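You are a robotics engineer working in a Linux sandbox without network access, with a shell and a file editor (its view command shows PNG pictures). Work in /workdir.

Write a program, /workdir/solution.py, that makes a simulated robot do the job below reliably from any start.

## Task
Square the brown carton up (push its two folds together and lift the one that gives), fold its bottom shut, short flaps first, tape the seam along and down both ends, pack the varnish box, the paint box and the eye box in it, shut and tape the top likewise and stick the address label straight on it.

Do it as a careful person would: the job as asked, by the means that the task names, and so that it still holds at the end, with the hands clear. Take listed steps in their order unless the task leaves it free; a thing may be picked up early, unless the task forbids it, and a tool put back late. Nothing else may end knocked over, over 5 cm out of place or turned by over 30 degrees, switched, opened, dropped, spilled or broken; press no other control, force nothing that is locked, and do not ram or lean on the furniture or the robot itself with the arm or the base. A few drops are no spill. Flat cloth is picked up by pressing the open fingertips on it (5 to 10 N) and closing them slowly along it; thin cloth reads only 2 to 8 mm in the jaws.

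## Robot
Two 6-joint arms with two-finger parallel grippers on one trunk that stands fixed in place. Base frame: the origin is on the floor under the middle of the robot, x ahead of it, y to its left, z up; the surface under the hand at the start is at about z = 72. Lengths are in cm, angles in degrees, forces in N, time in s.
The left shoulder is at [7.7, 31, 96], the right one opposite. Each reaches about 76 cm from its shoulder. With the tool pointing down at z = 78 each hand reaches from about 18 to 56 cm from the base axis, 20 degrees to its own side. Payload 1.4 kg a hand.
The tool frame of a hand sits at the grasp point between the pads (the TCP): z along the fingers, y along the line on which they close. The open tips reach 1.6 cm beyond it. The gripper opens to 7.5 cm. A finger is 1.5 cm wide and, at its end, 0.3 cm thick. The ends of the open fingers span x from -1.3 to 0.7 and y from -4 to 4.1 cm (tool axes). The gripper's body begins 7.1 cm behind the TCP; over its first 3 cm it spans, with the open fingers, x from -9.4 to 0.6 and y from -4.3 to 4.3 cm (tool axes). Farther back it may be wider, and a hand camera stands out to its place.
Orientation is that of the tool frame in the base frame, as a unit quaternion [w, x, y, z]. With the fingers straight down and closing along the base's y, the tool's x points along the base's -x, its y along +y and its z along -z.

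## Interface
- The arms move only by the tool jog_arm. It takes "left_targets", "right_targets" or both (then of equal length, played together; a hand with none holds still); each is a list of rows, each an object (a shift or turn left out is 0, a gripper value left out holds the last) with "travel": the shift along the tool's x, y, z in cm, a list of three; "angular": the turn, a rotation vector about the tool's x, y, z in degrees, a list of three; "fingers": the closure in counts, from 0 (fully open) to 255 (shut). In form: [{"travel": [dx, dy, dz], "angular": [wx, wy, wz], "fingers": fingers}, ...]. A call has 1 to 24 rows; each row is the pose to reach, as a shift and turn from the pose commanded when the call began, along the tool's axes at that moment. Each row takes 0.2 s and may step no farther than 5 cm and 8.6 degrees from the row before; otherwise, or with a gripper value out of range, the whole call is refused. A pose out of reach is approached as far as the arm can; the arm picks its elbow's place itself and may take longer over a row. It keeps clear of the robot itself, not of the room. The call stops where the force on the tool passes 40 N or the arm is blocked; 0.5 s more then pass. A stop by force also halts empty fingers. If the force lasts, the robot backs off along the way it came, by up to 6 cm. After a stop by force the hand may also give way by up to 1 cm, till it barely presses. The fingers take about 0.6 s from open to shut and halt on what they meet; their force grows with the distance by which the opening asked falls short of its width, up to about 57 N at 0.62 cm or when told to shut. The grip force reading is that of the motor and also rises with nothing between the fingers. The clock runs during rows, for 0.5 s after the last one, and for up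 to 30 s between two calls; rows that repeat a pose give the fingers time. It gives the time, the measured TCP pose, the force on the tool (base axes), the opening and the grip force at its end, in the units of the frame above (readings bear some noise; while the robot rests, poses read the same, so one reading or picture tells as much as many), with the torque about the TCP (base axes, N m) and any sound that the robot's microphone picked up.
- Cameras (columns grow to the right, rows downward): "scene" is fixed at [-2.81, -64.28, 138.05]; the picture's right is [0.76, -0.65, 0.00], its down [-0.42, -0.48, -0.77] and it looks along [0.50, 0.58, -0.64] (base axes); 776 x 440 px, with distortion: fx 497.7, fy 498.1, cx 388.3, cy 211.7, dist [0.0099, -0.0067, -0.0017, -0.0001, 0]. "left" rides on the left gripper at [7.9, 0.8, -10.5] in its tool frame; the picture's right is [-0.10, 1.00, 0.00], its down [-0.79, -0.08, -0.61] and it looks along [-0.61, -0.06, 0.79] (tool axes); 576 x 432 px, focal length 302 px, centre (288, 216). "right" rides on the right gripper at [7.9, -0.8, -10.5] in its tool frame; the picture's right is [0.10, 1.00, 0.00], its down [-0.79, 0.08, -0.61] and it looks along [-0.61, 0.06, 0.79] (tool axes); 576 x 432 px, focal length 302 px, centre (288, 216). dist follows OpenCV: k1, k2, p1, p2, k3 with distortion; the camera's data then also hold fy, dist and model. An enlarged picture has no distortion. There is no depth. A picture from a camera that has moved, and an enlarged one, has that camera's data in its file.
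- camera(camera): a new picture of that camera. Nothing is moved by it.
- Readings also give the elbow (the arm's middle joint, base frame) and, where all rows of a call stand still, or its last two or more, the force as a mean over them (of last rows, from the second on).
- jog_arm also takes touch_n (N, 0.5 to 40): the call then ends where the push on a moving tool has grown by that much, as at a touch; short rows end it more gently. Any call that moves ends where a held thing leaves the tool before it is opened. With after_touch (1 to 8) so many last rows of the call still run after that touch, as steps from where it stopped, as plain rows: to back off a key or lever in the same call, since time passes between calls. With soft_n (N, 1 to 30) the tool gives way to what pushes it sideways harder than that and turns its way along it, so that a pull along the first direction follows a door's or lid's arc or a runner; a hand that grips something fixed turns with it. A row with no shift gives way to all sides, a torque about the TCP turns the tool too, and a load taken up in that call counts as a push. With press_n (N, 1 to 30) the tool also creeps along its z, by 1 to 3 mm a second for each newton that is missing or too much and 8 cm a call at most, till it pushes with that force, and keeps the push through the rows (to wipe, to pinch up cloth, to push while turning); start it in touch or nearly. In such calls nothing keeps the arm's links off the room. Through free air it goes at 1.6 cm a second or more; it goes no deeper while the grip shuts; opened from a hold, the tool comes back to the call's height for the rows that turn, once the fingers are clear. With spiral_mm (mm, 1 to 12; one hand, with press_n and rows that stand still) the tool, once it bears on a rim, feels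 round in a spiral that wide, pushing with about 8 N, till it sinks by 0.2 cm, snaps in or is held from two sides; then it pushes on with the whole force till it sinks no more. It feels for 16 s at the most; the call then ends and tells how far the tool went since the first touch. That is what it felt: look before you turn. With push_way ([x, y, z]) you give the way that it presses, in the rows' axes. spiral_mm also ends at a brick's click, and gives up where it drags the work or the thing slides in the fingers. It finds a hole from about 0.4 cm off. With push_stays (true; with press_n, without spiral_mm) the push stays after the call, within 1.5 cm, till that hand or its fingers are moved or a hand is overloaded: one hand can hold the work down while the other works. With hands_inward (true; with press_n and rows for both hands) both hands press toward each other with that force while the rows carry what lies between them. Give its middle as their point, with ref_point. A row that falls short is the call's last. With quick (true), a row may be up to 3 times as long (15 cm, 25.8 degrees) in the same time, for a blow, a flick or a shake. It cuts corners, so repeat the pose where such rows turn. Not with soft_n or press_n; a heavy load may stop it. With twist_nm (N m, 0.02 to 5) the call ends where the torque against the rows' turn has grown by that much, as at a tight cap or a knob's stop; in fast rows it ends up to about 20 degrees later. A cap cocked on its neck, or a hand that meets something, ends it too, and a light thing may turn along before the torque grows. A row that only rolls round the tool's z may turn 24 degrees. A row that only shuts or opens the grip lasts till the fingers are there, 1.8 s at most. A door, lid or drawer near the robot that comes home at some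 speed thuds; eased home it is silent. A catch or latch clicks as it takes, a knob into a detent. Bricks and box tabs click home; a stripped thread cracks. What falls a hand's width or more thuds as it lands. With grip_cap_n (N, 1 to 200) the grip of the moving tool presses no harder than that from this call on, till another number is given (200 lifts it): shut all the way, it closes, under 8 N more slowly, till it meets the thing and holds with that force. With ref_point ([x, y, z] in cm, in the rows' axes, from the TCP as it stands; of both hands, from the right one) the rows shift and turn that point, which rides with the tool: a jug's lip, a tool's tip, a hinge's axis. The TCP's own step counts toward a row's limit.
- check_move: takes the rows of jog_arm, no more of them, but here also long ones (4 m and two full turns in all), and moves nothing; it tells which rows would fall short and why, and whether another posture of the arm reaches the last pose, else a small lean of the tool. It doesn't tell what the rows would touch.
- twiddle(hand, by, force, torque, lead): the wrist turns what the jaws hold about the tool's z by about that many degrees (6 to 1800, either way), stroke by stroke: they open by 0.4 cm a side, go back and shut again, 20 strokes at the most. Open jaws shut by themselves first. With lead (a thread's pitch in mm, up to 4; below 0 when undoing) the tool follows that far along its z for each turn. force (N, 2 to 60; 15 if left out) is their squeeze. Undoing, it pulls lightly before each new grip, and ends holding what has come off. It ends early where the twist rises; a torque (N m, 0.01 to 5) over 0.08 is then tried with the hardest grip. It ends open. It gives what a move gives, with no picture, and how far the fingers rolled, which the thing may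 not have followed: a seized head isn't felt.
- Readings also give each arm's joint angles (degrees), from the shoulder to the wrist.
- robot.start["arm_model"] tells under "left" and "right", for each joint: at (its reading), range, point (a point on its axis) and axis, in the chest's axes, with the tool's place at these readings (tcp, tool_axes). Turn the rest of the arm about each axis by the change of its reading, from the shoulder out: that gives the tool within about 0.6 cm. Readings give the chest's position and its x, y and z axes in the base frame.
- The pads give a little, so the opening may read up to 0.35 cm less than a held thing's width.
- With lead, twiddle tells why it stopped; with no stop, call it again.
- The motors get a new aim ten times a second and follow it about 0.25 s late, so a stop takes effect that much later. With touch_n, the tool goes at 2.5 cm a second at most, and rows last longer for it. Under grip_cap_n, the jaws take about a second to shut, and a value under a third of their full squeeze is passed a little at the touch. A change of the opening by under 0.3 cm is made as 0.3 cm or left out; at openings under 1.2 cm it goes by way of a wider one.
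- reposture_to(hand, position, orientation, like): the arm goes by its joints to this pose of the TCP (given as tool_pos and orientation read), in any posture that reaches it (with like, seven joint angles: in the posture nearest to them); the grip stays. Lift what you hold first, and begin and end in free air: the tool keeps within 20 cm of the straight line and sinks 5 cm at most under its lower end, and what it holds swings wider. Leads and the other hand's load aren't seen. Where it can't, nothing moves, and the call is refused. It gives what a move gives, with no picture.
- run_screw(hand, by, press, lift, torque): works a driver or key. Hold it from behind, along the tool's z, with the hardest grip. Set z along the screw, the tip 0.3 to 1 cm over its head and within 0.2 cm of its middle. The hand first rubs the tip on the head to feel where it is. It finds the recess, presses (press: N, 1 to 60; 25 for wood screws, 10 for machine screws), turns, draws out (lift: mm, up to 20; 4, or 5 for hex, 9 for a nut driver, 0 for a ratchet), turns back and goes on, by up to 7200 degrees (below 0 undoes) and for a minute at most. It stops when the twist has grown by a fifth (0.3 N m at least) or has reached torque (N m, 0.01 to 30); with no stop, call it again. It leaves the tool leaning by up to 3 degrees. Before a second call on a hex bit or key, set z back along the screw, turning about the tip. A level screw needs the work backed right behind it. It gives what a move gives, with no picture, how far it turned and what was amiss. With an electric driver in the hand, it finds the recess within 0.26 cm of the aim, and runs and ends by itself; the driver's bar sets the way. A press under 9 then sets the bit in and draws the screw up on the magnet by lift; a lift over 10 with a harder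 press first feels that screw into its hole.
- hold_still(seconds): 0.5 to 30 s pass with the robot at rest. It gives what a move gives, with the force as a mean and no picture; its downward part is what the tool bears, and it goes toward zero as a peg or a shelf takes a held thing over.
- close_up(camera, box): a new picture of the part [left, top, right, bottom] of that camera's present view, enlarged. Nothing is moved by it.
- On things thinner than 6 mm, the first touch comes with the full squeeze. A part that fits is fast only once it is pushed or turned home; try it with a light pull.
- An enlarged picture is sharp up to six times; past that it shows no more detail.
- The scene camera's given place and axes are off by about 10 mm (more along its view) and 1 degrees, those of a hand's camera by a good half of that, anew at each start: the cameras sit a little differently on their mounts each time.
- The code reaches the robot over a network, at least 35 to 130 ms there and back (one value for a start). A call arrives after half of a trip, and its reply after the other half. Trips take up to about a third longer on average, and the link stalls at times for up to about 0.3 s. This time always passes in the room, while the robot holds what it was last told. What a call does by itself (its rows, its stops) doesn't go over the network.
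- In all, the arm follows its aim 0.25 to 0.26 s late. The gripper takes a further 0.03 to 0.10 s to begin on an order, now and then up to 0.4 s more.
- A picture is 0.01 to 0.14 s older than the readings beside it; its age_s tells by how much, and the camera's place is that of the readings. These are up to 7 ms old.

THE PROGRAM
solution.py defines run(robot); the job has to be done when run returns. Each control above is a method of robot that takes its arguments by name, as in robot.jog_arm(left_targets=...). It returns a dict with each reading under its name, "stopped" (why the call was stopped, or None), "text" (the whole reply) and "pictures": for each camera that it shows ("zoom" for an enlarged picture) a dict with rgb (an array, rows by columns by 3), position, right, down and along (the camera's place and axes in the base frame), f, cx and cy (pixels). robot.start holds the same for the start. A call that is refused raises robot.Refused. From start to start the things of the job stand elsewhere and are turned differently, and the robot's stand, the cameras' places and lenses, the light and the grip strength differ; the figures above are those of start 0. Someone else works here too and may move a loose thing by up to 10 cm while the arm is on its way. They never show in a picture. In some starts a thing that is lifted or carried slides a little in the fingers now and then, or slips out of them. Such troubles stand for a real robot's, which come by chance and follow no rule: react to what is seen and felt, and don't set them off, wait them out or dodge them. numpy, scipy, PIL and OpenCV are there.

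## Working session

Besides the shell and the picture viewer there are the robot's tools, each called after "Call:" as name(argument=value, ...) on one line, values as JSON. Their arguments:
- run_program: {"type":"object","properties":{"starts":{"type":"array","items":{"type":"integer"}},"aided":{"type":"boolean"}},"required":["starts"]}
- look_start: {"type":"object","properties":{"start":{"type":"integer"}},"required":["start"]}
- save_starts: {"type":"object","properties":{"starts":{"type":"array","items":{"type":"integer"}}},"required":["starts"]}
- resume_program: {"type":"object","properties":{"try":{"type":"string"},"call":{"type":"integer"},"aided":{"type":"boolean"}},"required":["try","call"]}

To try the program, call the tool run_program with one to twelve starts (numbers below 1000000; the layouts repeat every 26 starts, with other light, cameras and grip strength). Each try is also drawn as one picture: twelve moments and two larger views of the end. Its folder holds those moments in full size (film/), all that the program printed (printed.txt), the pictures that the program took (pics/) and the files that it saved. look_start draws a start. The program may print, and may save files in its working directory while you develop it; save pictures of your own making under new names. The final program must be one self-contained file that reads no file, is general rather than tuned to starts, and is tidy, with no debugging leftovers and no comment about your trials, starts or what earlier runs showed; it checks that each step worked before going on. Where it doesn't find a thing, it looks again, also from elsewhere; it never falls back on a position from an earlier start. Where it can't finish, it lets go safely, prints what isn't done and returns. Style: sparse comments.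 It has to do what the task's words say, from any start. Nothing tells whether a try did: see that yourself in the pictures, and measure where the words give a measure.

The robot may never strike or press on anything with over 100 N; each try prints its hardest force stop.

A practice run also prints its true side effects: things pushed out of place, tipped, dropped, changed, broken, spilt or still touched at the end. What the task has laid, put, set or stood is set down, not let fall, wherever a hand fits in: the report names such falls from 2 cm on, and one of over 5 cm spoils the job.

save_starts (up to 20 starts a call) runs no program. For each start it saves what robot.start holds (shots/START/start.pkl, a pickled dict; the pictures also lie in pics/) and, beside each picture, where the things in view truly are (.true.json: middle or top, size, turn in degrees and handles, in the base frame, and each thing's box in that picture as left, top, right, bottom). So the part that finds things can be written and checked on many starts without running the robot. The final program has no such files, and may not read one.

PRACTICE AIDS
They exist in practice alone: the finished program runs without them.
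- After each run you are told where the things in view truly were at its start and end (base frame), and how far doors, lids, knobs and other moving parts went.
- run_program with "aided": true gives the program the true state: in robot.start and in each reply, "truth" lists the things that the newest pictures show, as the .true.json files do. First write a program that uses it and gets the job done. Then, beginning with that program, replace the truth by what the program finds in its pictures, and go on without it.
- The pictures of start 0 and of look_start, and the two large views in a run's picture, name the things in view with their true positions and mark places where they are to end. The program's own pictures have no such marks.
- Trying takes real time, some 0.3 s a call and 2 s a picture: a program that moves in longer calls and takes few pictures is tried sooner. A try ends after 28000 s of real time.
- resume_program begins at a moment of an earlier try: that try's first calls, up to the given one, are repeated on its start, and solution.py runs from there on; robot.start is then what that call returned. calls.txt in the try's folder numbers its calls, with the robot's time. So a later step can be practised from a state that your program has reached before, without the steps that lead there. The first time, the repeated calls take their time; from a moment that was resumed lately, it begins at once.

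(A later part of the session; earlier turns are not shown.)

```bash
cd /workdir && sed -i 's/    def picture(self,\*a,\*\*k): n\[2\]+=1/    def picture(self,*a,**k):\n        n[2]+=1;return types.SimpleNamespace(grey=0)/' tools/dry.py && grep -n -A2 "def picture" tools/dry.py && cat src/a_kin.py src/b_plan.py src/c_rig.py
```

```text
21:    def picture(self,*a,**k):
22-        n[2]+=1;return types.SimpleNamespace(grey=0)
23-    M['World'].picture=picture
import math
from dataclasses import dataclass, replace

import cv2
import numpy as np
from scipy.sparse import coo_matrix
from scipy.sparse.csgraph import connected_components
from scipy.spatial.transform import Rotation

X, Y, Z = EYE = np.eye(3)
HANDS = ('left', 'right')
SIDE = dict(left=1.0, right=-1.0)
OTHER = dict(left='right', right='left', near='far', far='near')
TABLE = 72.0


class Halt(Exception):
    """A step cannot be finished."""


# ---------------------------------------------------------------- geometry

def vec(*parts):
    return np.stack(np.broadcast_arrays(*parts), -1).astype(float)


def norm(v):
    return np.linalg.norm(v, axis=-1)


def unit(v):
    return np.asarray(v, float) / norm(v)[..., None]


def sin(deg):
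    return np.sin(np.radians(deg))


def cos(deg):
    return np.cos(np.radians(deg))


def angle(y, x):
    return np.degrees(np.arctan2(y, x))


def wrap(deg, period=360):
    return (deg + period / 2) % period - period / 2


def heading(v):
    return angle(v[..., 1], v[..., 0])


def rot(axis, deg):
    K, deg = np.cross(EYE, unit(axis)), np.asarray(deg, float)[..., None, None]
    return EYE + sin(deg) * K + (1 - cos(deg)) * (K @ K)


def pose(p=(0, 0, 0), R=EYE):
    p = np.asarray(p, float)
    T = np.zeros(np.broadcast_shapes(p.shape[:-1], R.shape[:-2]) + (4, 4))
    T[..., :3, :3], T[..., :3, 3], T[..., 3, 3] = R, p, 1
    return T


def spin(axis, deg):
    return pose(R=rot(axis, deg))


def motion(x):
    return pose(x[..., :3], Rotation.from_rotvec(x[..., 3:6], degrees=True).as_matrix())


def flat(x, y, yaw, z=TABLE):
    return pose(vec(x, y, z), rot(Z, yaw))


def axes(z, x):
    z = unit(z)
    x = unit(x - (x * z).sum(-1, keepdims=True) * z)
    return np.stack(np.broadcast_arrays(x, np.cross(z, x), z), -1)


def inv(T):
    R = np.swapaxes(T[..., :3, :3], -1, -2)
    return pose(-(R @ T[..., :3, 3:])[..., 0], R)


def apply(T, P):
    """One pose on many points, or many poses on one point."""
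    return (T[..., :3, :3] @ np.asarray(P, float)[..., None])[..., 0] + T[..., :3, 3]


def shifted(T, d):
    return pose(T[..., :3, 3] + d, T[..., :3, :3])


def turn_vector(R):
    return Rotation.from_matrix(R).as_rotvec(degrees=True)


def apart(A, B):
    c = ((A[..., :3, :3] * B[..., :3, :3]).sum((-1, -2)) - 1) / 2
    return norm(A[..., :3, 3] - B[..., :3, 3]), np.degrees(np.arccos(np.clip(c, -1, 1)))


def blend(A, B, t):
    w = np.radians(turn_vector(A[:3, :3].T @ B[:3, :3]))
    return pose(A[:3, 3] + t * (B[:3, 3] - A[:3, 3]), A[:3, :3] @ cv2.Rodrigues(w * t)[0])


def grid(*ranges):
    return [m.ravel() for m in np.meshgrid(*ranges, indexing='ij')]


# -------------------------------------------------------------- kinematics

LOW = vec(-148, -88, 2, -88, 2, -118)
HIGH = vec(173, 118, 175, 88, 178, 118)
HAND0 = np.array([[0, 0, 1.0], [0, 1, 0], [-1, 0, 0]])
WRIST_TO_TCP = vec(4.4, 0, 16.63)
UPPER, FORE = 26.4, math.hypot(24.5, 6)
TIP = vec(0, 0, 1.6)
DOWN = np.diag([-1.0, 1, -1])
SHOULDER = {h: vec(6, 30 * SIDE[h], 96) for h in HANDS}
ERRORS = {}  # by hand: the arm's true base pose and its joints' zero offsets


def tip_at(p, R, point=TIP):
    return pose(p - R @ point, R)


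def ideal_chain(hand, q):
    """The TCP pose, and a point on each joint's axis with its direction, as the robot reckons them."""
    s = SIDE[hand]
    a, b, c, d, e, f = np.moveaxis(q, -1, 0)
    R1 = rot(Z, -s * a)
    p1 = SHOULDER[hand] + 0 * R1[..., 0]
    p2 = p1 + 2 * R1[..., 0]
    p3 = p2 + R1 @ rot(Y, b) @ Z * UPPER
    p4 = p3 + R1 @ rot(Y, b + c - 90) @ vec(24.5, 0, 6)
    R4 = R1 @ rot(Y, b + c + d - 90)
    p5 = p4 + 7.4 * R4[..., 0]
    R = R4 @ rot(Z, s * (e - 90)) @ rot(X, -s * f) @ HAND0
    ways = [-s * R1[..., 2], R1[..., 1], R1[..., 1], R1[..., 1], s * R4[..., 2], -s * R[..., 2]]
    return pose(p5 + R @ WRIST_TO_TCP, R), np.stack([p1, p2, p3, p4, p5, p5], -2), np.stack(ways, -2)


def ideal_inverse(hand, T):
    """Joint angles, and how much farther the arm could stretch."""
    s = SIDE[hand]
    w = apply(T, -WRIST_TO_TCP) - SHOULDER[hand]
    yaw = heading(w)
    M = rot(Z, -yaw) @ T[..., :3, :3] @ HAND0.T
    pitch, roll = angle(-M[..., 2, 0], M[..., 0, 0]), angle(-M[..., 1, 2], M[..., 1, 1])
    side = np.degrees(np.arcsin(np.clip(M[..., 1, 0], -1, 1)))
    r, h = norm(w[..., :2]) - 2 - 7.4 * cos(pitch), w[..., 2] + 7.4 * sin(pitch)
    d = np.hypot(r, h)
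    bend = np.degrees(np.arccos(np.clip((d * d - UPPER ** 2 - FORE ** 2) / (2 * UPPER * FORE), -1, 1)))
    q2, q3 = angle(r, h) - angle(FORE * sin(bend), UPPER + FORE * cos(bend)), bend + angle(6, 24.5)
    return vec(-s * yaw, q2, q3, pitch - q2 - q3 + 90, 90 + s * side, -s * roll), UPPER + FORE - 0.3 - d


def chain(hand, q):
    """Like ideal_chain, but where the calibrated arm truly is."""
    base, zero = ERRORS[hand]
    T, at, ways = ideal_chain(hand, q + zero)
    return base @ T, apply(base, at), ways @ base[:3, :3].T


def forward(hand, q):
    return chain(hand, q)[0]


def inverse(hand, T):
    """Motor angles, and their least distance from a limit (negative: out of reach)."""
    base, zero = ERRORS[hand]
    q, slack = ideal_inverse(hand, inv(base) @ T)
    q = q - zero
    return q, np.minimum(np.minimum(q - LOW, HIGH - q).min(-1), slack * 8)


def leverage(hand, q, point):
    """Joint torques (N m) per newton at a point given in the tool frame."""
    T, at, ways = chain(hand, q)
    return np.cross(ways, apply(T, point) - at) / 100


# --------------------------------------------------------------- clearance

OUT_OF_REACH = 200


def block(T, size, radius=0.0):
    """An obstacle: a box round the origin of T, grown by a radius."""
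    return inv(T), vec(*size) / 2, radius


def rod_block(a, b, radius):
    return block(pose((a + b) / 2, axes(b - a + 1e-6, vec(1, 0.37, 0.21))), (0, 0, norm(b - a)), radius)


def beads(rods):
    """Balls (x, y, z, radius) strung along rods."""
    return np.concatenate([np.linspace([*a, r], [*b, r], math.ceil(norm(b - a) / max(1.4, 1.2 * r)) + 1) for a, b, r in rods])


def finger_rods(gap):
    return [(vec(x0, s * (gap / 2 + y0), z0), vec(x1, s * (gap / 2 + y1), z1), r) for s in (-1, 1) for x0, y0, z0, x1, y1, z1, r in
            ((0.2, 0.1, 1.3, 0.2, 1.0, -6.5, 0.45), (-0.8, 0.1, 1.3, -4.4, 0.7, -3.4, 0.45), (-4.4, 0.6, -3.6, -8.8, 0.8, -6.2, 0.7))]


BODY_RODS = [(vec(x, -3.1, -8.4), vec(x, 3.1, -8.4), 1.6) for x in (-0.9, -4.4, -8.2)] + [
    (vec(-4.4, 0, -11.5), vec(-4.4, 0, -16.6), 3.6), (vec(-1, 0, -13), vec(7, 0, -13), 0.9), (vec(8.6, 0, -11.2), vec(8.6, 0, -12.2), 1.8)]
ROOM = [block(pose(vec(50, 0, TABLE - 20)), (200, 300, 40)), rod_block(vec(-5, 0, 90), vec(0, 0, 150), 5)]
STAND = [block(pose(vec(-7, 0, 88.5)), (40, 84, 4), 3.3)]


def link_rods(hand, at, ways):
    """Upper arm, forearm, wrist and its motor."""
    p2, p3, p4, p5 = (at[..., i, :] for i in (1, 2, 3, 4))
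    up, out = np.cross(unit(p4 - p3), ways[..., 2, :]), SIDE[hand] * ways[..., 4, :]
    return [(p2 + (p3 - p2) * 0.4, p3, 4.6), (p3 + 5.5 * up, p4, 4.0), (p4, p5, 3.6), (p5, p5 + 6 * out, 3.4)]


def arm_blocks(hand, q, gap, load=()):
    T, at, ways = chain(hand, q)
    rods = [(apply(T, a), apply(T, b), r) for a, b, r in finger_rods(gap) + BODY_RODS + list(load)]
    return [rod_block(a, b, r + 1.5) for a, b, r in rods + link_rods(hand, at, ways)]


def distance(points, radii, blocks):
    """The least gap between each set of balls and the blocks."""
    P = points.reshape(-1, 3).astype(np.float32).T
    low, high = P.min(1), P.max(1)
    least = np.full(P.shape[1], 10, np.float32)
    for T, half, radius in blocks:
        if (np.abs(apply(T, (low + high) / 2)) - np.abs(T[:3, :3]) @ (high - low) / 2 - half).max() > 10 + radius:
            continue
        d = np.abs(T[:3, :3].astype(np.float32) @ P + T[:3, 3:].astype(np.float32)) - half[:, None].astype(np.float32)
        least = np.minimum(least, np.sqrt((np.maximum(d, 0) ** 2).sum(0)) + np.minimum(d.max(0), 0) - np.float32(radius))
    return (least.reshape(points.shape[:-1]) - radii).min(-1)


def clearance(hand, q, gap, avoid, work=(), load=()):
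    """How far the arm stays from `avoid`, and all but its fingers and their load from `work` and the room."""
    T, at, ways = chain(hand, q)
    place = lambda balls: balls[:, :3] @ np.swapaxes(T[..., :3, :3], -1, -2) + T[..., None, :3, 3]
    body, ends = beads(BODY_RODS), beads(finger_rods(gap) + list(load))
    links = [(a + t * (b - a), r) for (a, b, r), n in zip(link_rods(hand, at, ways), (4, 6, 3, 3)) for t in np.linspace(0, 1, n)]
    points = np.concatenate([place(body), np.stack([p for p, _ in links], -2)], -2)
    radii = np.concatenate([body[:, 3], [r for _, r in links]])
    ends, sizes = place(ends), ends[:, 3]
    upper, camera = unit(at[..., 2, :] - at[..., 1, :]), points[..., len(body) - 1, :] - at[..., 1, :]
    own = np.min([norm(camera - upper * np.clip((camera * upper).sum(-1, keepdims=True), -5, UPPER)) - 7, distance(ends, sizes, STAND),
                  distance(np.delete(points, len(body) + np.arange(4), -2), np.delete(radii, len(body) + np.arange(4)), STAND)], 0)
    return np.min([distance(points, radii, [*avoid, *work, *ROOM]), distance(ends, sizes, avoid), 4 * own], 0)


def strain(hand, poses):
    """Joint angles for sets of poses, and a cost of each set that grows toward the limits of reach."""
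    q, room = inverse(hand, poses)
    room = room.min(-1)
    return q, (np.maximum(8 - room, 0) / 3) ** 2 + OUT_OF_REACH * (room < 0.5)


def crowding(room, margin):
    return 2 * np.maximum(margin - room, 0) ** 2 + 20 * np.maximum(0.3 - room, 0)


def best_path(paths, cost, gap, avoid, work=(), load=(), margin=2.5):
    """Of the candidate paths (by hand, N x M poses), the one that best joins low cost with reach and clearance, and its score."""
    solved = {h: strain(h, poses) for h, poses in paths.items()}
    score = cost + sum(more for _, more in solved.values())
    best, least = 0, np.inf
    order = np.argsort(score)
    for first in range(0, min(len(order), 3000), 100):
        batch = order[first:first + 100]
        if score[batch[0]] >= least:
            break
        total = score[batch] + sum(crowding(clearance(h, q[batch], gap, avoid, work, load).min(1), margin) for h, (q, _) in solved.items())
        if total.min() < least:
            best, least = batch[total.argmin()], total.min()
    return best, least


def swept(hand, poses, gap=0.0, load=()):
    return [b for q in inverse(hand, np.array(poses))[0] for b in arm_blocks(hand, q, gap, load)]


def leanings(tilts, step=30, roll_step=20):
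    """Tool orientations that lean from straight down."""
    tilt, way, roll = grid(tilts, np.arange(0, 360, step), np.arange(0, 360, roll_step))
    keep = (tilt > 0) | (way == 0)
    return (rot(Z, way) @ rot(Y, -tilt) @ rot(Z, roll - way) @ DOWN)[keep]


def joint_steps(a, b):
    return np.max(np.abs(b - a) / (4.5, 4.5, 4.5, 7, 7, 9), -1)


def route(hand, start, goal, gap, avoid, load, least_x, margin=3.5):
    """Joint angles to pass on the way from start to goal."""
    rng = np.random.default_rng(0)
    t = np.linspace(0, 1, 13)[:, None]
    avoid = [*avoid, *ROOM]
    tight = clearance(hand, np.array([start, goal]), gap, avoid, load=load) - 0.3
    ends = forward(hand, np.array([start, goal]))
    best, least = None, np.inf
    for stops, count in ((0, 1), (1, 120), (2, 150), (2, 150), (3, 150)):
        along = np.sort(rng.uniform(0, 1, (count, stops, 1)), 1)
        T = forward(hand, start + along * (goal - start) + rng.normal(size=(count, stops, 6)) * rng.uniform(0, 25, (count, 1, 1)))
        via = inverse(hand, shifted(T, rng.uniform(0, 16, (count, stops, 1)) * Z))[0]
        via = np.clip(via, LOW + (5, 5, 28, 5, 5, 5), HIGH - 5)
        ways = np.concatenate([np.tile(start, (count, 1, 1)), via, np.tile(goal, (count, 1, 1))], 1)
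        q = (ways[:, :-1, None] * (1 - t) + ways[:, 1:, None] * t).reshape(count, -1, 6)
        T = forward(hand, q)
        d, a = apart(T[:, :, None], ends)
        need = np.minimum(margin, (tight + 0.25 * (d + a / 8)).min(-1))
        short = np.maximum(need - clearance(hand, q, gap, avoid, load=load), 0).max(1)
        cost = joint_steps(ways[:, :-1], ways[:, 1:]).sum(1) + 40 * short + 3 * np.maximum(min(least_x, *ends[:, 0, 3]) - T[..., 0, 3].min(1), 0)
        if cost.min() < least:
            best, least, lack = ways[cost.argmin()], cost.min(), short[cost.argmin()]
        if lack < 0.3:
            break
    return best, lack


# ------------------------------------------------------------------ motion

STIFFNESS = np.radians(vec(80, 80, 80, 10, 10, 10))
NO_FORCE = np.zeros(3)


def carried(rods, grip):
    return [(*apply(inv(grip), [a, b]), r) for a, b, r in rods]


class Arm:
    """One arm. Its soft joints are commanded ahead by their friction and by the load they are to bear."""

    def __init__(self, hand, reading):
        self.hand = hand
        self.empty()
        self.read(reading)
        self.restart()

    def empty(self):
        self.held, self.load, self.weight = None, [], 0.0
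        self.point = self.weight_at = TIP

    def take(self, thing, grip):
        """Note that the hand holds a thing, with this pose in the thing's frame."""
        self.held, self.grip, self.weight = thing, grip, thing.weight
        self.load = carried(thing.rods, grip)
        self.weight_at = (self.load[0][0] + self.load[0][1]) / 2

    def check_hold(self):
        thing = self.held
        if thing and self.gap < thing.width - 0.9:
            self.empty()
            raise Halt(f'the {thing.name} has slipped out of the fingers')

    def read(self, reading):
        h = self.hand
        self.reported = pose(reading[h + '_tool_pos'], Rotation.from_quat(reading[h + '_orientation'], scalar_first=True).as_matrix())
        self.angles = ideal_inverse(h, self.reported)[0]
        self.gap = reading[h + '_finger_gap']

    def restart(self, trailing=False):
        """Go on from where the arm is. After a stop, its command lies there too; after falling short, a little ahead."""
        self.q, self.sent = self.angles, self.angles + (self.lead(self.angles) if trailing else 0)
        self.force, self.drag = NO_FORCE, np.zeros(6)

    @property
    def at(self):
        return forward(self.hand, self.angles)

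    @property
    def aim(self):
        return forward(self.hand, self.q)

    @property
    def tip(self):
        return apply(self.at, self.point)

    def lead(self, q):
        reach = norm((chain(self.hand, q)[1][4] - SHOULDER[self.hand])[:2])
        friction = vec(0.25, 0.02 * reach, 0.62, 0.5, 0.38, 0.36)
        return friction * self.drag + vec(0, 0.05, -0.2, 0, 0, 0) + leverage(self.hand, q, self.weight_at) @ Z * self.weight / STIFFNESS

    def command(self, T, force):
        q, room = inverse(self.hand, T)
        if room < -1.5:
            raise Halt(f'the {self.hand} hand cannot reach its work')
        self.drag = np.clip(self.drag + (q - self.q) / 0.12, -1, 1)
        self.q, self.force = q, force
        q = np.clip(q + self.lead(q) + leverage(self.hand, q, self.point) @ force / STIFFNESS, LOW + 0.3, HIGH - 0.3)
        q[2] = max(q[2], 26)
        return q

    def felt(self):
        """The force that the work point exerts, from how far the joints are held back."""
        lag = self.sent - self.angles - self.lead(self.angles)
        return np.linalg.lstsq(leverage(self.hand, self.angles, self.point) / STIFFNESS[:, None], lag, rcond=None)[0]


class Rig:
    def __init__(self, robot):
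        self.robot = robot
        ERRORS.update({h: (pose(), np.zeros(6)) for h in HANDS})
        self.arms = {h: Arm(h, robot.start) for h in HANDS}
        self.left, self.right = self.arms['left'], self.arms['right']
        self.edge, self.side = 20, 45

    def call(self, name, **args):
        try:
            reply = getattr(self.robot, name)(**args)
        except self.robot.Refused as why:
            raise Halt(f'the robot refused: {why}') from why
        if 'left_tool_pos' in reply:
            for arm in self.arms.values():
                arm.read(reply)
        return reply

    def follow(self, paths, gaps=None, **options):
        """Play equally long lists of (pose, force), a row each. True if nothing stopped them."""
        rows = {h: [self.arms[h].sent] for h in paths}
        for steps in zip(*paths.values()):
            goal = {h: self.arms[h].command(*step) for h, step in zip(paths, steps)}
            spans = [apart(forward(h, rows[h][-1]), forward(h, goal[h])) for h in paths]
            parts = max(1, *(math.ceil(max(d / 4.3, a / 7.6)) for d, a in spans))
            for h in paths:
                rows[h] += list(np.linspace(rows[h][-1], goal[h], parts + 1)[1:])
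        for first in range(1, len(next(iter(rows.values()))), 24):
            args = dict(options)
            for h in paths:
                arm, poses = self.arms[h], ideal_chain(h, np.array(rows[h][first - 1:first + 24]))[0]
                grip = {'fingers': int(round(255 * (1 - gaps[h] / 7.5)))} if gaps and h in gaps else {}
                args[h + '_targets'] = [dict(travel=D[:3, 3].tolist(), angular=turn_vector(D[:3, :3]).tolist(), **grip)
                                        for D in inv(poses[0]) @ poses[1:]]
                arm.sent = rows[h][:first + 24][-1]
            reply = self.call('jog_arm', **args)
            stopped = reply['stopped'] or 'out of reach' in reply['text']
            if stopped:
                for h in HANDS if reply['stopped'] else paths:
                    self.arms[h].restart(not reply['stopped'])
            for arm in self.arms.values():
                arm.check_hold()
            if stopped:
                return False
        return True

    def line(self, goals, forces=None, step=2.5, turn=6.0, rest=0, **options):
        """Straight moves, with the forces ramped along them."""
        forces = forces or {}
        count = 1
        for h, T in goals.items():
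            d, a = apart(self.arms[h].aim, T)
            count = max(count, math.ceil(max(d / step, a / turn, np.linalg.norm(forces.get(h, NO_FORCE) - self.arms[h].force) / 4)))
        ts = [(i + 1) / count for i in range(count)] + [1] * rest
        return self.follow({h: [(blend(self.arms[h].aim, T, t), self.arms[h].force * (1 - t) + forces.get(h, NO_FORCE) * t) for t in ts]
                            for h, T in goals.items()}, **options)

    def other(self, hand):
        arm = self.arms[OTHER[hand]]
        return arm_blocks(arm.hand, arm.q, arm.gap, arm.load)

    def choose(self, hand, paths, cost, gap, avoid, work=(), margin=2.5):
        best, score = best_path({hand: paths}, cost, gap, avoid, work, self.arms[hand].load, margin)
        if score >= OUT_OF_REACH:
            raise Halt(f'the {hand} hand cannot reach its work')
        return best

    def travel(self, hand, T, avoid, gap=None, pace=1.0):
        """A move through free air. What the hand holds stays over the table."""
        arm = self.arms[hand]
        way, self.lack = route(hand, arm.q, inverse(hand, T)[0], max(arm.gap, gap or 0), [*avoid, *self.other(hand)], arm.load, self.edge + 5 if arm.held else -99)
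        qs = np.concatenate([np.linspace(a, b, math.ceil(joint_steps(a, b) / pace) + 2)[1:] for a, b in zip(way, way[1:])])
        if not self.follow({hand: [(P, NO_FORCE) for P in [*forward(hand, qs[:-1]), T]]}, None if gap is None else {hand: gap}):
            raise Halt(f'the {hand} hand was stopped on its way')
        if self.resync(hand):
            self.line({hand: T})

    def resync(self, hand):
        """In free air an arm rests near its aim. If it does not, its command is taken anew from where it is."""
        arm = self.arms[hand]
        astray = lambda: norm(vec(*apart(arm.aim, arm.at)) / (1.5, 3)) > 1
        if astray():
            self.call('hold_still', seconds=0.5)
        if not astray():
            return False
        arm.restart(True)
        return True

    def grip(self, hand, gap, rows=4, **options):
        arm = self.arms[hand]
        return self.follow({hand: [(arm.aim, arm.force)] * rows}, {hand: gap}, **options)
```

```bash
cd /workdir && cat src/f_world.py src/g_move.py
```

```text
# --------------------------------------------------------------- the world

# Joint angles from which a hand's camera looks over the table with the arm well above it.
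SURVEY = [(55, -50, 150, 44, 114, 81), (20, -45, 125, 45, 76, 99), (-1, 30, 70, 70, 36, 89), (-12, 42, 45, 79, 45, 94), (17, 33, 47, 73, 111, -83),
          (20, 9, 80, 76, 91, -87), (36, 1, 142, -13, 129, -65), (-18, -6, 136, 12, 31, -58), (-33, -11, 140, 30, 38, -55), (10, -15, 110, 60, 90, 10),
          (-25, -10, 105, 65, 90, -10)]
REST = vec(-35, -25, 110, 70, 90, 0)
UNSEEN = [block(pose(vec(60, 0, 76)), (100, 200, 14)), block(pose(vec(80, 0, 86)), (60, 200, 28)), block(pose(vec(80, 0, 80)), (72, 200, 20))]
GAZE = pose(vec(7.9, 0, -10.5), rot(Y, -17))


class World(Rig):
    """The robot with what it knows of the table."""

    def __init__(self, robot):
        super().__init__(robot)
        self.things, self.carton = things(), None
        self.gun, self.feeder, self.flat = (self.things[n] for n in ('tape gun', 'label feeder', 'flat carton'))
        self.boxes = [self.things[n] for n in BOXES]
        self.overhead = vec(*robot.start['pictures']['scene']['position'])

    def shot(self, camera):
        return View(camera, self.call('camera', camera=camera)['pictures'][camera], self.arms)

    def picture(self, camera, screened=True):
        view = self.shot(camera).place(self.mounts, [t.outline for t in (self.carton, self.feeder) if screened and t and t.at is not None])
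        view.grey = self.greys[camera]
        return view

    def clutter(self, *but):
        """Everything on the table except the opened carton, and what lies on the next table."""
        return [b for t in self.things.values() if t.at is not None and t not in but for b in t.blocks()] + [block(flat(50, self.side + 44, 0), (100, 60, 10))]

    def obstacles(self, *but):
        return self.clutter(*but) + (self.carton.blocks() if self.carton else [])

    def ruled_out(self, thing):
        return self.obstacles(thing) + [block(pose(vec(self.edge - 50, 0, TABLE)), (98, 300, 60))]

    def park(self, hand):
        self.travel(hand, forward(hand, REST), self.obstacles())

    def bring(self, goals, gaps):
        """The hands to their poses, in an order in which neither is in the other's way."""
        room = {h: clearance(h, inverse(h, T)[0], gaps[h], self.other(h)) for h, T in goals.items()}
        order = sorted(goals, key=room.get, reverse=True)
        if room[order[0]] < 2:
            self.park(OTHER[order[0]])
        for h in order:
            self.travel(h, goals[h], self.obstacles(), gaps[h])

    def survey(self):
        """Calibrate the arms by the cameras and find the things of the job."""
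        views = []
        self.travel('left', forward('left', REST), UNSEEN)
        for h in ('right', 'left'):
            for q in SURVEY:
                self.travel(h, forward(h, vec(*q)), UNSEEN)
                views.append(self.shot(h))
            self.travel(h, forward(h, REST), UNSEEN)
        views.append(self.shot('scene'))
        own = {c: [v for v in views if v.camera == c] for c in (*HANDS, 'scene')}
        self.mounts = dict({h: (own[h][0].mount, pose()) for h in HANDS}, scene=(None, pose()))
        points = calibrate([v.place(self.mounts) for v in views], self.mounts)
        self.greys = {c: table_grey([v.place(self.mounts) for v in own[c]]) for c in own}
        for v in views:
            v.grey = self.greys[v.camera]
        self.edge, self.side = table_edges(views)
        high = points[(np.abs(points - vec(72, -15, 90.5)) < (28, 45, 9.5)).all(1)]
        for name, thing in self.things.items():
            spot = np.median(high, 0) if name == 'leaflet' and len(high) > 5 else None
            if not thing.find(views, self.ruled_out(thing), 0.6, spot):
                self.search(thing, 0.6)
        level = levelling(np.array([t.at[:3, 3] for n, t in self.things.items() if n != 'leaflet']))
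        ERRORS.update({h: (level @ base, zero) for h, (base, zero) in ERRORS.items()})
        self.mounts['scene'] = None, inv(views[-1].reported) @ level @ views[-1].pose
        for thing in self.things.values():
            T = level @ thing.at
            thing.at = flat(*T[:2, 3], heading(T[:3, 0]))

    def gaze(self, hand, target, avoid, height=60, away=38, side=None):
        """A pose from which the hand's camera sees the target past the fingers."""
        way, rise, roll, far = grid(np.arange(0, 360, 20), np.arange(15, 90, 10), np.arange(0, 360, 30), (away, away + 5))
        out = rot(Z, way) @ rot(Y, -rise) @ X
        poses = pose(target + far[:, None] * out, axes(-out, -Z + 0 * out) @ rot(Z, roll)) @ inv(GAZE)
        q = inverse(hand, poses)[0]
        off = wrap(way - heading(SHOULDER[hand] - target)) / 30 if side is None else wrap(way - side) / 12
        cost = ((rise - height) / 12) ** 2 + (off * cos(rise)) ** 2 + (q[:, 5] / 50) ** 2
        return poses[self.choose(hand, poses[:, None], cost + joint_steps(self.arms[hand].q, q) / 20, 7.5, avoid, margin=5)]

    def search(self, thing, lift=0.0):
        """Look for a thing from more and more places."""
        views, thing.at = [self.picture('scene')], None
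        for x, y in ((42, 14), (42, -48), (42, -16), (50, 28), (52, -2), (30, 22), (30, -5), (52, -58)):
            hand = HANDS[y < -10]
            self.park(OTHER[hand])
            self.travel(hand, self.gaze(hand, vec(x, y, TABLE), self.obstacles() + UNSEEN[:1], 70), self.obstacles())
            views.append(self.picture(hand))
            if thing.find_any_way_up(views, self.ruled_out(thing), lift):
                return
        raise Halt(f'the {thing.name} is not to be found')

    def views_of(self, target):
        """Pictures of a place by all three cameras."""
        sight = lambda eye, radius: [rod_block(eye + unit(target - eye) * 6, target, radius)]
        avoid = self.obstacles() + sight(self.overhead, 4)
        right = self.gaze('right', target, avoid, 78)
        left = self.gaze('left', target, avoid + swept('right', [right], 7.5) + sight(apply(right, GAZE[:3, 3]), 5), 50)
        self.bring(dict(left=left, right=right), dict(left=0, right=0))
        return [self.picture(c) for c in (*HANDS, 'scene')]

    def look(self, *flaps, rivals=()):
        """Measure the carton, with those of its flaps that may have moved. It may also stand as one of the rivals."""
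        for reach in (1, 2, 3.5):
            if reach != 2:
                views = self.views_of(self.carton.middle[:3, 3] + 4 * Z)
            place = dict(x=1.5 * reach, y=1.5 * reach, yaw=5 * reach)
            guesses = [self.carton, *rivals]
            if self.carton == self.carton.closed:
                carton, like, area = self.carton.fitted(views, place)
                guesses = [replace(carton, near=45, far=45)] * bool(flaps and np.sum(carton.tape_shown(views)[4:-4] > TAPED) < 5)
            if guesses:
                spreads = dict(place, **dict.fromkeys(flaps, 22), **dict(skew=6 * reach) if not self.carton.lower else {})
                carton, like, area = max((c.fitted(views, spreads) for c in guesses), key=lambda found: found[1] * found[2])
            if like > 0.5 and area > 150:
                moved = apart(carton.at, self.carton.at)[0]
                if moved < 2.5 * reach or reach > 3:
                    self.carton = carton
                    return carton
                self.carton = replace(self.carton, x=carton.x, y=carton.y, yaw=carton.yaw) if carton.lying == self.carton.lying else carton
        raise Halt('the carton is not where it should be')

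    def glance(self, views=None):
        """Make sure, with the cameras where they are, that the carton has not been moved. Gives its frame as they see it."""
        carton, like, area = self.carton.fitted(views or [self.picture(c) for c in (*HANDS, 'scene')], dict(x=2, y=2, yaw=4))
        if area < 150:
            return self.carton.at
        if like < 0.45 or norm(vec(*apart(self.carton.at, carton.at)) / (2, 8)) > 1:
            raise Halt('the carton has been moved')
        return carton.at


# ----------------------------------------------------------- moving things

END = vec(-0.3, 0, 1.6)


def side_grips(tilt, way, place):
    """Grips across a thing's y, the camera toward its +x or -x and raised by the tilt."""
    return pose(place, axes(vec(way * sin(tilt), 0, -cos(tilt)), vec(way, 0, 0)))


def tip_grips(hand, pitch, lean, roll):
    """Orientations in which the edge of the closed fingertips lies flat on an end wall."""
    return rot(Y, pitch - 90) @ rot(X, -SIDE[hand] * lean) @ DOWN @ rot(Z, roll)


TURN = 82  # the hands' share of a quarter turn; the table does the rest


def turn_keys(hand, pitch=24):
    """A hand's poses at the ends of the quarter turns, for each first pitch."""
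    return np.stack([tip_at(vec(0, y * SIDE[hand], z), tip_grips(hand, pitch + more, 41, 0), END)
                     for z, more in ((7.85, 0), (12.6, TURN), (11.6, 0), (6.3, TURN)) for y in (11, 14.5)], -3)


class Mover(World):
    def go(self, hand, T, gap=None, pace=1.0):
        """Travel, while the other hand is idle."""
        if clearance(hand, inverse(hand, T)[0], 7.5, self.other(hand), load=self.arms[hand].load) < 5:
            self.park(OTHER[hand])
        self.travel(hand, T, self.obstacles(), gap, pace)

    def still_there(self, hand, thing):
        """Check a thing's place from where the hand is. True if it lies about as expected."""
        expected, views = thing.at, [self.picture(hand), self.picture('scene')]
        if not thing.track(views) and not thing.find(views, self.ruled_out(thing)):
            self.search(thing)
            return False
        d, a = apart(expected, thing.at)
        return d < 2 and a < 12

    def awkward(self, hand, thing, frames, grips, grip_cost=0.0):
        """For each of these frames of a thing, the cost of taking it there by the easiest grip."""
        q, cost = strain(hand, shifted((frames[:, None] @ grips)[:, :, None], vec(0, 0, (0, 7))))
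        near = cost < OUT_OF_REACH
        if near.any():
            cost[near] += crowding(clearance(hand, q[near], thing.opening, self.obstacles(thing)).min(1), 2.5)
        return (cost + grip_cost).min(1)

    def pick(self, hand, thing, grips, cost, onward):
        """Lift a thing by the best of the grips, each of which has poses to reach later on. Gives its number."""
        arm, opening = self.arms[hand], thing.opening
        for _ in range(6):
            poses = (thing.at @ grips)[:, None]
            paths = np.concatenate([shifted(poses @ pose(-5 * Z), 2.5 * Z), poses, shifted(poses, 6 * Z), onward], 1)
            i = self.choose(hand, paths, cost, opening, self.clutter(thing), self.carton.blocks() if self.carton else ())
            arm.empty()
            self.go(hand, paths[i, 0], opening)
            if not self.still_there(hand, thing):
                continue
            T = thing.at @ grips[i]
            self.line({hand: shifted(T @ pose(-2 * Z), 2.3 * Z)})
            self.line({hand: T}, step=1.3, rest=1)
            if arm.tip[2] < apply(T, TIP)[2] + 1:
                self.grip(hand, 0, 6, grip_cap_n=thing.squeeze)
                if abs(arm.gap - thing.width) < 0.7:
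                    arm.take(thing, grips[i])
                    thing.at, thing.taken_from, thing.home = None, thing.at, thing.at if thing.home is None else thing.home
                    self.line({hand: shifted(T, 6 * Z)}, step=1.2)
                    return i
                self.grip(hand, opening)
            self.line({hand: shifted(T, 6 * Z)})
        raise Halt(f'the {thing.name} cannot be picked up')

    def release(self, hand, goal, rise=6.0):
        """Lower the held thing the last bit, let go and rise."""
        arm = self.arms[hand]
        thing, T = arm.held, goal @ arm.grip
        self.line({hand: T}, step=1.2)
        self.line({hand: T}, {hand: -(arm.weight + 2) * Z}, rest=2)
        T = shifted(T, max(arm.at[2, 3] - T[2, 3] - 0.3, 0) * Z)
        thing.at = flat(*goal[:2, 3], heading(goal[:3, 0]), goal[2, 3])
        arm.empty()
        self.line({hand: T}, gaps={hand: thing.width + 1.4}, rest=2)
        self.line({hand: shifted(T, rise * Z)}, step=1.5)

    def put(self, hand, goal):
        self.go(hand, shifted(goal @ self.arms[hand].grip, 5 * Z), pace=0.7)
        self.release(hand, goal)

    def shift(self, hand, thing, grips, cost, goals, goal_cost):
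        """Move a thing to the best of the goals."""
        gaps = thing.gaps(goals, self.obstacles(thing))
        goal_cost = goal_cost + np.maximum(4.5 - gaps, 0) ** 2 + OUT_OF_REACH * (gaps < 1)
        i, j = grid(np.arange(len(grips)), np.argsort(goal_cost)[:500])
        onward = (goals[j] @ grips[i])[:, None]
        k = self.pick(hand, thing, grips[i], cost[i] + goal_cost[j], np.concatenate([shifted(onward, 5 * Z), onward], 1))
        self.put(hand, goals[j[k]])

    def slide(self, thing, goal, spots):
        """Slide a thing over the table under the fingertips. Each hand presses on one of its spots, the earlier the better."""
        frames, Rs, paths, avoid = np.array([thing.at, goal]), leanings(np.arange(0, 41, 10)), {}, self.obstacles(thing)
        for h, points in spots.items():
            i, j = grid(np.arange(len(Rs)), np.arange(len(points)))
            down = frames @ tip_at(points[j], Rs[i], END)[:, None]
            options = np.concatenate([shifted(down[:, :1], 5 * Z), down, shifted(down[:, 1:], 5 * Z)], 1)
            paths[h] = options[self.choose(h, options, norm(Rs[i, :, 2] - unit(vec(0.3, -0.3 * SIDE[h], -1))) * 5 + np.abs(Rs[i, 1, 0]) + j, 0, avoid)]
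            self.arms[h].point, avoid = END, avoid + swept(h, paths[h][1:3])
        at = lambda k: {h: path[k] for h, path in paths.items()}
        self.bring(at(0), dict.fromkeys(paths, 0))
        self.line(at(1), dict.fromkeys(paths, -4 * Z), step=1.5, rest=1)
        pull = {h: -4 * Z + 2 * unit(apply(p[2], END) - apply(p[1], END) - 0.1 * Z) for h, p in paths.items()}
        for _ in range(3):
            self.line(at(2), pull, step=1, rest=1)
            pull = {h: pull[h] + 2 * (apply(paths[h][2], END) - self.arms[h].tip) * (1, 1, 0) for h in paths}
        self.line(at(2), dict.fromkeys(paths, -2 * Z))
        self.line(at(3), step=1.5)
        thing.at = goal

    def box_places(self):
        goals = flat(*grid(np.arange(self.edge + 5, 60, 2), np.arange(-4, self.side + 7, 2), np.arange(0, 360, 30)))
        return goals, np.maximum(goals[:, 1, 3] + 4 - self.side, 0) / 4

    def shift_box(self, box, goals, goal_cost):
        """Move a box with the left hand. One that lies too far away or too close to something is drawn out first."""
        tilt, way, along = grid(np.arange(-40, 31, 10), (-1, 1), np.linspace(-1, 1, 3) * (box.high[0] - 2))
        grips, grip_cost = side_grips(tilt, way, vec(along, 0, box.grip_height)), (tilt / 25) ** 2 + (along / 1.5) ** 2
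        moves = vec(*grid(np.arange(-10, 11, 2), np.arange(-10, 11, 2), [0]))
        for _ in range(2):
            ends = shifted(box.at, moves)
            gaps = np.array([box.gaps(shifted(box.at, t * moves), self.obstacles(box)) for t in (0, 0.3, 0.65, 1)])
            cost = self.awkward('left', box, ends, grips, grip_cost) + norm(moves) / 3 + 30 * np.maximum(np.minimum(gaps[0], 1.5) - gaps.min(0), 0)
            cost += (norm(moves) > 0) * (6 + 5 * np.maximum(self.edge + 5 - ends[:, 0, 3], 0))
            if not moves[cost.argmin()].any():
                break
            self.slide(box, ends[cost.argmin()], dict(left=vec(0, (0, -1, 1), box.high[2])))
        self.shift('left', box, grips, grip_cost, goals, goal_cost)

    def clear(self, zone):
        """Set the boxes that lie in the zone aside. Gives how many were moved."""
        for moved in range(6):
            blocking = [b for b in self.boxes if b.at is not None and b.gaps(b.at[None], zone)[0] < 0]
            if not blocking:
                return moved
            box = max(blocking, key=lambda b: b.gaps(b.at[None], self.obstacles(b))[0])
            goals, cost = self.box_places()
            d, a = apart(goals, box.at)
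            self.shift_box(box, goals, cost + (d / 15) ** 2 + (a / 120) ** 2 + OUT_OF_REACH * (box.gaps(goals, zone) < 1.5))
        raise Halt('the boxes stay in the way')

    def station(self, x, y, yaw, cost, depth, keys, load=()):
        """The cheapest of these places where the carton, so deep, has room and the hands reach the key poses."""
        frames, fixed = flat(x, y, yaw), self.clutter(self.flat, *self.boxes)
        gaps = Thing('space', (-depth / 2, -11, 0), (depth / 2, 11, 8)).gaps(frames, fixed)
        cost = cost + np.maximum(5.5 - gaps, 0) ** 2 + OUT_OF_REACH * (gaps < 1)
        i = best_path({h: frames[:, None] @ poses for h, poses in keys.items()}, cost, 0, fixed, load=load, margin=1.5)[0]
        return dict(x=x[i], y=y[i], yaw=yaw[i])

    def carry(self, goal, bias=0.0):
        """Move the carton between two fingertips. Between lying and standing, its near side is turned up. A bias skews it to the left."""
        start = self.carton
        turn = TURN * (start.lying != goal.lying)
        t = np.linspace(0, 1, 2 + int(max(turn / 2.5, abs(goal.yaw - start.yaw) / 3, norm(vec(goal.x - start.x, goal.y - start.y)) / 1.5)))
        outline = apply(inv(start.middle), start.outline)
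        tilts = spin(Y, turn * t - 90 * start.lying)
        heights = 1.15 + turn / 60 - apply(tilts[:, None], outline)[..., 2].min(1)
        frames = flat(*np.linspace((start.x, start.y, start.yaw), (goal.x, goal.y, goal.yaw), len(t)).T, TABLE + heights) @ tilts
        frames = np.concatenate([[start.middle], frames, [pose(goal.middle[:3, 3] - 0.2 * Z, frames[-1, :3, :3])]])
        balance = (start.lower - start.near) / 90 if turn else 1.8
        points = {h: apply(inv(start.middle) @ start.hinge(h), vec(-0.4, -bias, balance - 4.7)) for h in HANDS}
        grips = {}
        for h in HANDS:
            pitch, lean, roll = grid(np.arange(0, 120, 2), np.arange(29 if min(start.left, start.right) < 45 else 17, 56, 6), (0, 180))
            local = tip_at(points[h], start.middle[:3, :3].T @ start.at[:3, :3] @ tip_grips(h, pitch, lean, roll), END)[:, None]
            keys = frames[np.linspace(0, len(frames) - 1, 6).astype(int)]
            paths = np.concatenate([keys @ local, keys[[0, -1]] @ shifted(local, 3.5 * SIDE[h] * Y)], 1)
            self.arms[h].point = END
            grips[h] = local[self.choose(h, paths, ((lean - 41) / 6) ** 2, 0, self.clutter(), margin=1.5), 0]
        at = lambda M, out=0.0: {h: M @ shifted(grips[h], out * SIDE[h] * Y) for h in HANDS}
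        squeeze = lambda M, lift: {h: 7 * M[:3, :3] @ unit(points[OTHER[h]] - points[h]) + lift * Z for h in HANDS}
        self.bring(at(frames[0], 3.5), dict(left=0, right=0))
        self.glance()
        self.line(at(frames[0]), step=1)
        self.line(at(frames[0]), squeeze(frames[0], 0), rest=1)
        if self.follow({h: [(at(M)[h], squeeze(M, 0.6)[h]) for M in frames[1:-1]] for h in HANDS}):
            self.line(at(frames[-1]), squeeze(frames[-1], -0.8), step=0.8, rest=2)
        self.line(at(frames[-1]), rest=1)
        self.line(at(frames[-1], 3.5), step=1.2)
        self.carton = goal
```

```bash
cd /workdir && cat src/h_fold.py
```

```text
# ---------------------------------------------------- squaring and folding

# Each hand meets its fold with the corner of one fingertip, at the height that makes the right fold give.
FOLD_GAPS = dict(left=0.2, right=1.25)
FOLD_POINTS = {h: vec(0, -SIDE[h] * (FOLD_GAPS[h] / 2 + 0.3), 1.6) for h in HANDS}
FOLD_LEANS = {h: rot(X, lean) @ rot(Y, -3) @ DOWN for h, lean in dict(left=-26, right=29).items()}
FLANK = np.array([(0.6, 0.7, -3.4), (0.6, -0.7, -3.4), (-4.6, 0.7, -3.4), (-4.6, -0.7, -3.4)]) - END
HEEL, POINT = vec(-9.4, 0, -6.9), vec(-1.25, 0, 1.6)
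PALM = (HEEL + POINT) / 2


def at_fold(hand, y, z):
    return tip_at(vec(-1, y, z), FOLD_LEANS[hand], FOLD_POINTS[hand])


def flanks(H, Rs):
    """The most and the least that the closed fingers' sides lean inward from a hinge frame's z."""
    local = FLANK @ np.swapaxes(H[:3, :3].T @ Rs, 1, 2)
    slopes = angle(local[..., 0], local[..., 2])
    return slopes.max(1), slopes.min(1)


def on_flap(H, R, flank, a, lift=0.0):
    """The pose in which the fingers bear on a flap that is folded by a."""
    f = np.maximum(flank, a)
    back = np.interp(a, (0, 90, 110), (2.0, 2.3, 2.7))
    return tip_at(apply(H, FLAP * vec(sin(a), 0, cos(a)) - back * vec(sin(f), 0, cos(f)) + (0.4 + lift) * vec(-cos(f), 0, sin(f))), R, END)


OPENING_KEYS = dict(left=np.array([at_fold('left', *p) for p in ((20, 0.4), (17, 0.4), (20, 7))] + [*shifted(turn_keys('left')[:2], 6 * Y)]),
                    right=np.array([at_fold('right', *p) for p in ((-20.5, 7), (-20.5, 1), (-3, 15.5), (8, 11))] + [*shifted(turn_keys('right')[:2], 6 * Y)]))


class Folder(Mover):
    def folding_place(self):
        out, y, yaw, pitch = grid(np.arange(6.0), np.arange(-24.0, -1), np.arange(-12.0, 19, 3), (12, 18, 24))
        cost = (out / 2) ** 2 + ((y + 14) / 4) ** 2 + ((yaw - 3) / 8) ** 2 + ((pitch - 24) / 6) ** 2
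        return self.station(max(39.5, self.edge + 8.5) + out, y, yaw, cost, 26, {h: turn_keys(h, pitch) for h in HANDS})

    def opening_place(self):
        """The nearest place where the flat carton can be opened by both hands."""
        now, fixed = self.flat.at, self.clutter(self.flat, *self.boxes)
        dx, dy, turn = grid(np.arange(-12, 7, 1.5), np.arange(-14, 21, 2), np.arange(-32, 33, 4))
        frames = shifted(now @ spin(Z, turn), vec(dx, dy, 0))
        effort = norm(vec(dx, dy, turn / 3))
        gaps = self.flat.gaps(frames, fixed)
        cost = effort / 5 + (effort > 0) * (4 + OUT_OF_REACH * (gaps < 0.3)) + 4 * np.maximum(1.5 - gaps, 0) ** 2 + np.maximum(self.edge + 8 - frames[:, 0, 3], 0) ** 2
        return frames[best_path({h: frames[:, None] @ OPENING_KEYS[h] for h in HANDS}, cost, 1, fixed, margin=1.5)[0]]

    def look_at_flat(self):
        views = self.views_of(self.flat.at[:3, 3])
        if not self.flat.track(views) and not self.flat.find(views, self.ruled_out(self.flat)):
            self.search(self.flat)

    def open_flat(self, force):
        """Push the two folds together, lift the right one and take it over until the creases have yielded. True if it gave."""
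        K, arms = self.flat.at, self.arms
        across = K[:3, 1]
        at = lambda left, right: dict(left=K @ at_fold('left', *left), right=K @ at_fold('right', *right))
        here = lambda: [apply(inv(K), arms[h].tip)[1:] for h in HANDS]
        squeeze = lambda f, down: dict(left=-f * across - (3 + f / 4) * Z, right=f * across - down * Z)
        for h in HANDS:
            arms[h].point = FOLD_POINTS[h]
        self.bring(at((20, 7), (-20.5, 7)), FOLD_GAPS)
        if not self.flat.track([self.picture(c) for c in (*HANDS, 'scene')]) or apart(self.flat.at, K)[0] > 1.3:
            raise Halt('the flat carton has been moved')
        self.flat.at = K
        self.line(at((20, 2), (-20.5, 3)))
        self.line(at((20, -0.5), (-20.5, 0.1)), step=1, rest=1)
        left, right = here()
        self.line(at((16.5, left[1] - 0.6), (-16.5, right[1] - 0.5)), step=1, rest=1)
        left, right = here()
        self.line(at(left, right), squeeze(12, 2), rest=1)
        self.line(at(left, right + (0, 3)), squeeze(14, 0), step=0.7, rest=1)
        for f in range(16, force + 1, 2):
            self.line(at(left, right + (0, 3)), squeeze(f, 0), rest=1)
        left, crease = here()[0], vec(here()[1][0] + 15 * cos(17), right[1] - 0.5)
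        radius = lambda a: 15 * vec(-cos(a), sin(a))
        for a, f in ((24, 14), (35, 10), (50, 8), (65, 6), (80, 5)):
            self.line(at(left, crease + radius(a)), squeeze(f, f * a / 70), step=1.5)
            if norm(here()[1] - crease - radius(a)) > 2.2:
                self.line({h: arm.at for h, arm in arms.items()})
                self.line({h: shifted(arm.aim, 4 * SIDE[h] * across + 3 * Z) for h, arm in arms.items()})
                return False
        crease = here()[1] - radius(87)
        push = lambda a: dict(right=K[:3, 1:3] @ (0.2 * radius(a + 90) - 0.7 * radius(a)) if a < 115 else -9 * Z)
        self.line({'right': at(left, crease + radius(87))['right']}, push(87))
        self.line({'left': at(left + (2.5, 6), crease)['left']})
        x, y, _ = apply(K, vec(0, left[0] - 12.3, 0))
        self.carton, self.flat.at = Carton(x, y, heading(K[:3, 0]), lying=True), None
        self.park('left')
        for a in (100, 112, 124, 137):
            self.line({'right': at(left, crease + radius(a))['right']}, push(a), step=1.2)
        for a, out in ((115, 1.02), (98, 1.3)):
            self.line({'right': at(left, crease + out * radius(a))['right']}, step=1.5)
        self.carton = replace(self.carton, skew=-9)
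        return True

    def square_up(self):
        self.fold_place = self.folding_place()
        for force in () if self.carton else (20, 24, 28):
            for _ in range(5):
                self.look_at_flat()
                goal = self.opening_place()
                zone = [block(blend(self.flat.at, goal, t) @ pose(vec(0, 3 * t, 0)), (26, 37 + 7 * t, 20)) for t in (0.3, 0.65, 1)]
                zone += [block(flat(**self.fold_place), (30, 32, 20)), *swept('left', [*goal @ OPENING_KEYS['left'], *flat(**self.fold_place) @ turn_keys('left')])]
                if self.clear(zone):
                    continue
                if max(apart(goal, self.flat.at)) < 0.5:
                    break
                self.slide(self.flat, goal, {h: vec((0, -4), 11 * SIDE[h], 1) for h in HANDS[::-1]})
            if self.open_flat(force):
                break
        if not self.carton:
            raise Halt('the folds do not give')
        self.look()

    def stand_square(self):
        """Turn the carton bottom up, and leave it square enough for its flaps to fold."""
        place = self.fold_place
        for _ in range(6):
            c = self.carton
            if not c.lying and abs(c.skew) < 3.5 and apart(c.at, flat(**place))[0] < 4:
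                return
            self.carry(Carton(**place), 0.7 if c.lying else 1.5 * (c.skew < 3))
            self.look(rivals=[c] * c.lying)
        if self.carton.lying or abs(self.carton.skew) > 6:
            raise Halt('the carton does not stand square')

    def plan_fold(self, hand, name, end, avoid=(), slope=52, at_first=()):
        """The hand's track for folding a flap, and the lean of its flank. Some blocks are in the way only at first."""
        Rs = leanings(np.arange(0, 65, 8))
        i, aside = grid(np.arange(len(Rs)), (3, 5, 7) if at_first else (0,))
        H = self.carton.hinge(name) @ pose(aside[:, None] * Y)
        flank, back = (slopes[i] for slopes in flanks(H[0], Rs))
        paths = np.stack([on_flap(H, Rs[i], flank, a, lift) for a, lift in ((0, 3), (0, 0), (end / 1.8, 0), (end / 1.3, 0), (end, 0), (end / 2, 3.5))], 1)
        cost = ((flank - slope) / 10) ** 2 + (np.maximum(-55 - back, 0) / 5) ** 2 + (aside / 5) ** 2
        if at_first:
            near = np.flatnonzero((cost < 8) & (inverse(hand, paths)[1].min(1) > 0))
            cost += OUT_OF_REACH
            cost[near] += 2 * np.maximum(1 - clearance(hand, inverse(hand, paths[near, 1:3])[0], 0, at_first).min(1), 0) ** 2 - OUT_OF_REACH
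        k = self.choose(hand, paths, cost, 0, [*self.clutter(), *avoid, *self.carton.flap_blocks(name)], self.carton.blocks(()), 1.5)
        return lambda a, lift=0.0: on_flap(H[k], Rs[i[k]], flank[k], a, lift), flank[k]

    def plan_backing(self, hand, name, avoid):
        """Poses before and at the top of a wall, where a fingertip keeps the carton from sliding."""
        H, Rs = self.carton.hinge(name), leanings(np.arange(0, 73, 8))
        paths = np.stack([tip_at(apply(H, vec(-d, 0, -1.0 if getattr(self.carton, name) < 20 else -1.8)), Rs, END) for d in (3.5, 0.4)], 1)
        cost = (np.maximum(flanks(H, Rs)[0] + 12, 0) / 5) ** 2
        return paths[self.choose(hand, paths, cost, 0, self.clutter() + avoid, self.carton.blocks(), 1.5)]

    def push_flap(self, hand, name, track, flank, end, slack=1.0):
        """Take a flap round with as much force as it needs. Gives the angle reached."""
        arm, holder, Q = self.arms[hand], self.arms[OTHER[hand]], self.carton.hinge(name)[:3, :3]
        angles = np.arange(0, 125)
        tips = apply(np.array([track(a) for a in angles]), END)
        now, force, most, bearing = norm(tips - arm.tip).argmin(), 4.5, 9, holder.force * Z
        for _ in range(20):
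            goal = min(now + 15, end)
            lean = np.clip(goal - 5, flank, 92)
            push = force * Q @ vec(cos(lean), 0, -sin(lean))
            back = bearing - Q[:, 0] * max(push @ Q[:, 0] - slack, 0)
            self.line({hand: track(goal), holder.hand: holder.aim}, {hand: push, holder.hand: back}, step=1, rest=1)
            now = norm(tips - arm.tip).argmin()
            if now > end - 6 or (force >= most and goal - now >= 6):
                break
            force = np.clip(force + 0.12 * (goal - now - 3), 3.5, most)
        return now

    def let_up(self, tracks, reached):
        for a, lift in ((0.9, 0.5), (0.7, 1), (0.45, 3.5)):
            self.line({h: track(a * reached, lift) for h, track in tracks.items()}, step=1.2)

    def fold(self, hand, name, end):
        """Fold a flap while the other hand backs the opposite wall."""
        holder = OTHER[hand]
        track, flank = self.plan_fold(hand, name, end)
        backing = self.plan_backing(holder, OTHER[name], swept(hand, [track(a) for a in (0, 45, end)]))
        start = max(getattr(self.carton, name) - 10, 0)
        self.left.point = self.right.point = END
        self.bring({hand: track(start, 3), holder: backing[0]}, dict(left=0, right=0))
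        self.line({hand: track(start), holder: backing[1]}, step=1)
        reached = self.push_flap(hand, name, track, flank, end)
        self.let_up({hand: track, holder: lambda *_: backing[1]}, reached)
        self.line({holder: backing[0]})
        self.carton = replace(self.carton, **{name: 0.53 * reached})

    def palm(self):
        """The right hand's poses away from, above and on both short flaps, which its fingertip and its heel hold down."""
        lean, way = grid(np.arange(-10, 11, 5), (-10, -5, 0))
        along = unit(POINT - HEEL)
        Rs = rot(Z, way) @ rot(Y, lean) @ rot(Z, 180) @ np.stack([-Y, -along, np.cross(Y, along)])
        paths = np.stack([self.carton.rim @ tip_at(vec(x, y, z), Rs, PALM) for x, y, z in ((1.8, -5, 11), (2.2, 0, 4.5), (3.6, 0, 0))], 1)
        return paths[self.choose('right', paths, (lean / 4) ** 2 + (way / 4) ** 2, 0, self.clutter())]

    def trap_short_flaps(self):
        """Hold the short flaps down, bring the near flap over their edges, and fold it on once the right hand has left."""
        away, above, down = self.palm()
        self.carton = replace(start := self.carton, left=95, right=95)
        track, flank = self.plan_fold('left', 'near', 90, swept('right', [away]), 60, swept('right', [above, down]))
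        self.carton, self.left.point, self.right.point = start, END, PALM
        self.bring(dict(left=track(0, 3), right=away), dict(left=0, right=0))
        self.line({'right': above}, step=1.5)
        self.line({'right': down}, {'right': -10 * Z}, step=0.7, rest=2)
        self.line({'left': track(0)}, step=1)
        reached = self.push_flap('left', 'near', track, flank, 56, 1.5)
        self.line({'left': track(reached), 'right': down}, {'left': -3 * Z, 'right': -7 * Z})
        self.line({'right': above}, step=1.2)
        self.line({'right': away})
        if reached > 34:
            reached = self.push_flap('left', 'near', track, 80, 90, 99)
        self.let_up({'left': track}, reached)
        self.carton = replace(start, left=85, right=85, near=0.53 * reached)

    def shut(self, place):
        """Fold the short flaps, then the long ones over them, so far that they stay."""
        for _ in range(12):
            c = self.look(*HINGES)
            if norm(vec(*apart(c.at, flat(**place))) / (4, 10)) > 1:
                self.carry(replace(c, **place))
            elif min(c.left, c.right) < 47:
                name = 'right' if c.right < 47 else 'left'
                self.fold(name, name, 110)
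            elif c.near < 32 or min(c.left, c.right) < 78:
                self.trap_short_flaps()
            elif c.far < 32:
                self.fold('right', 'far', 90)
            else:
                return
        raise Halt('the flaps do not stay folded')
```

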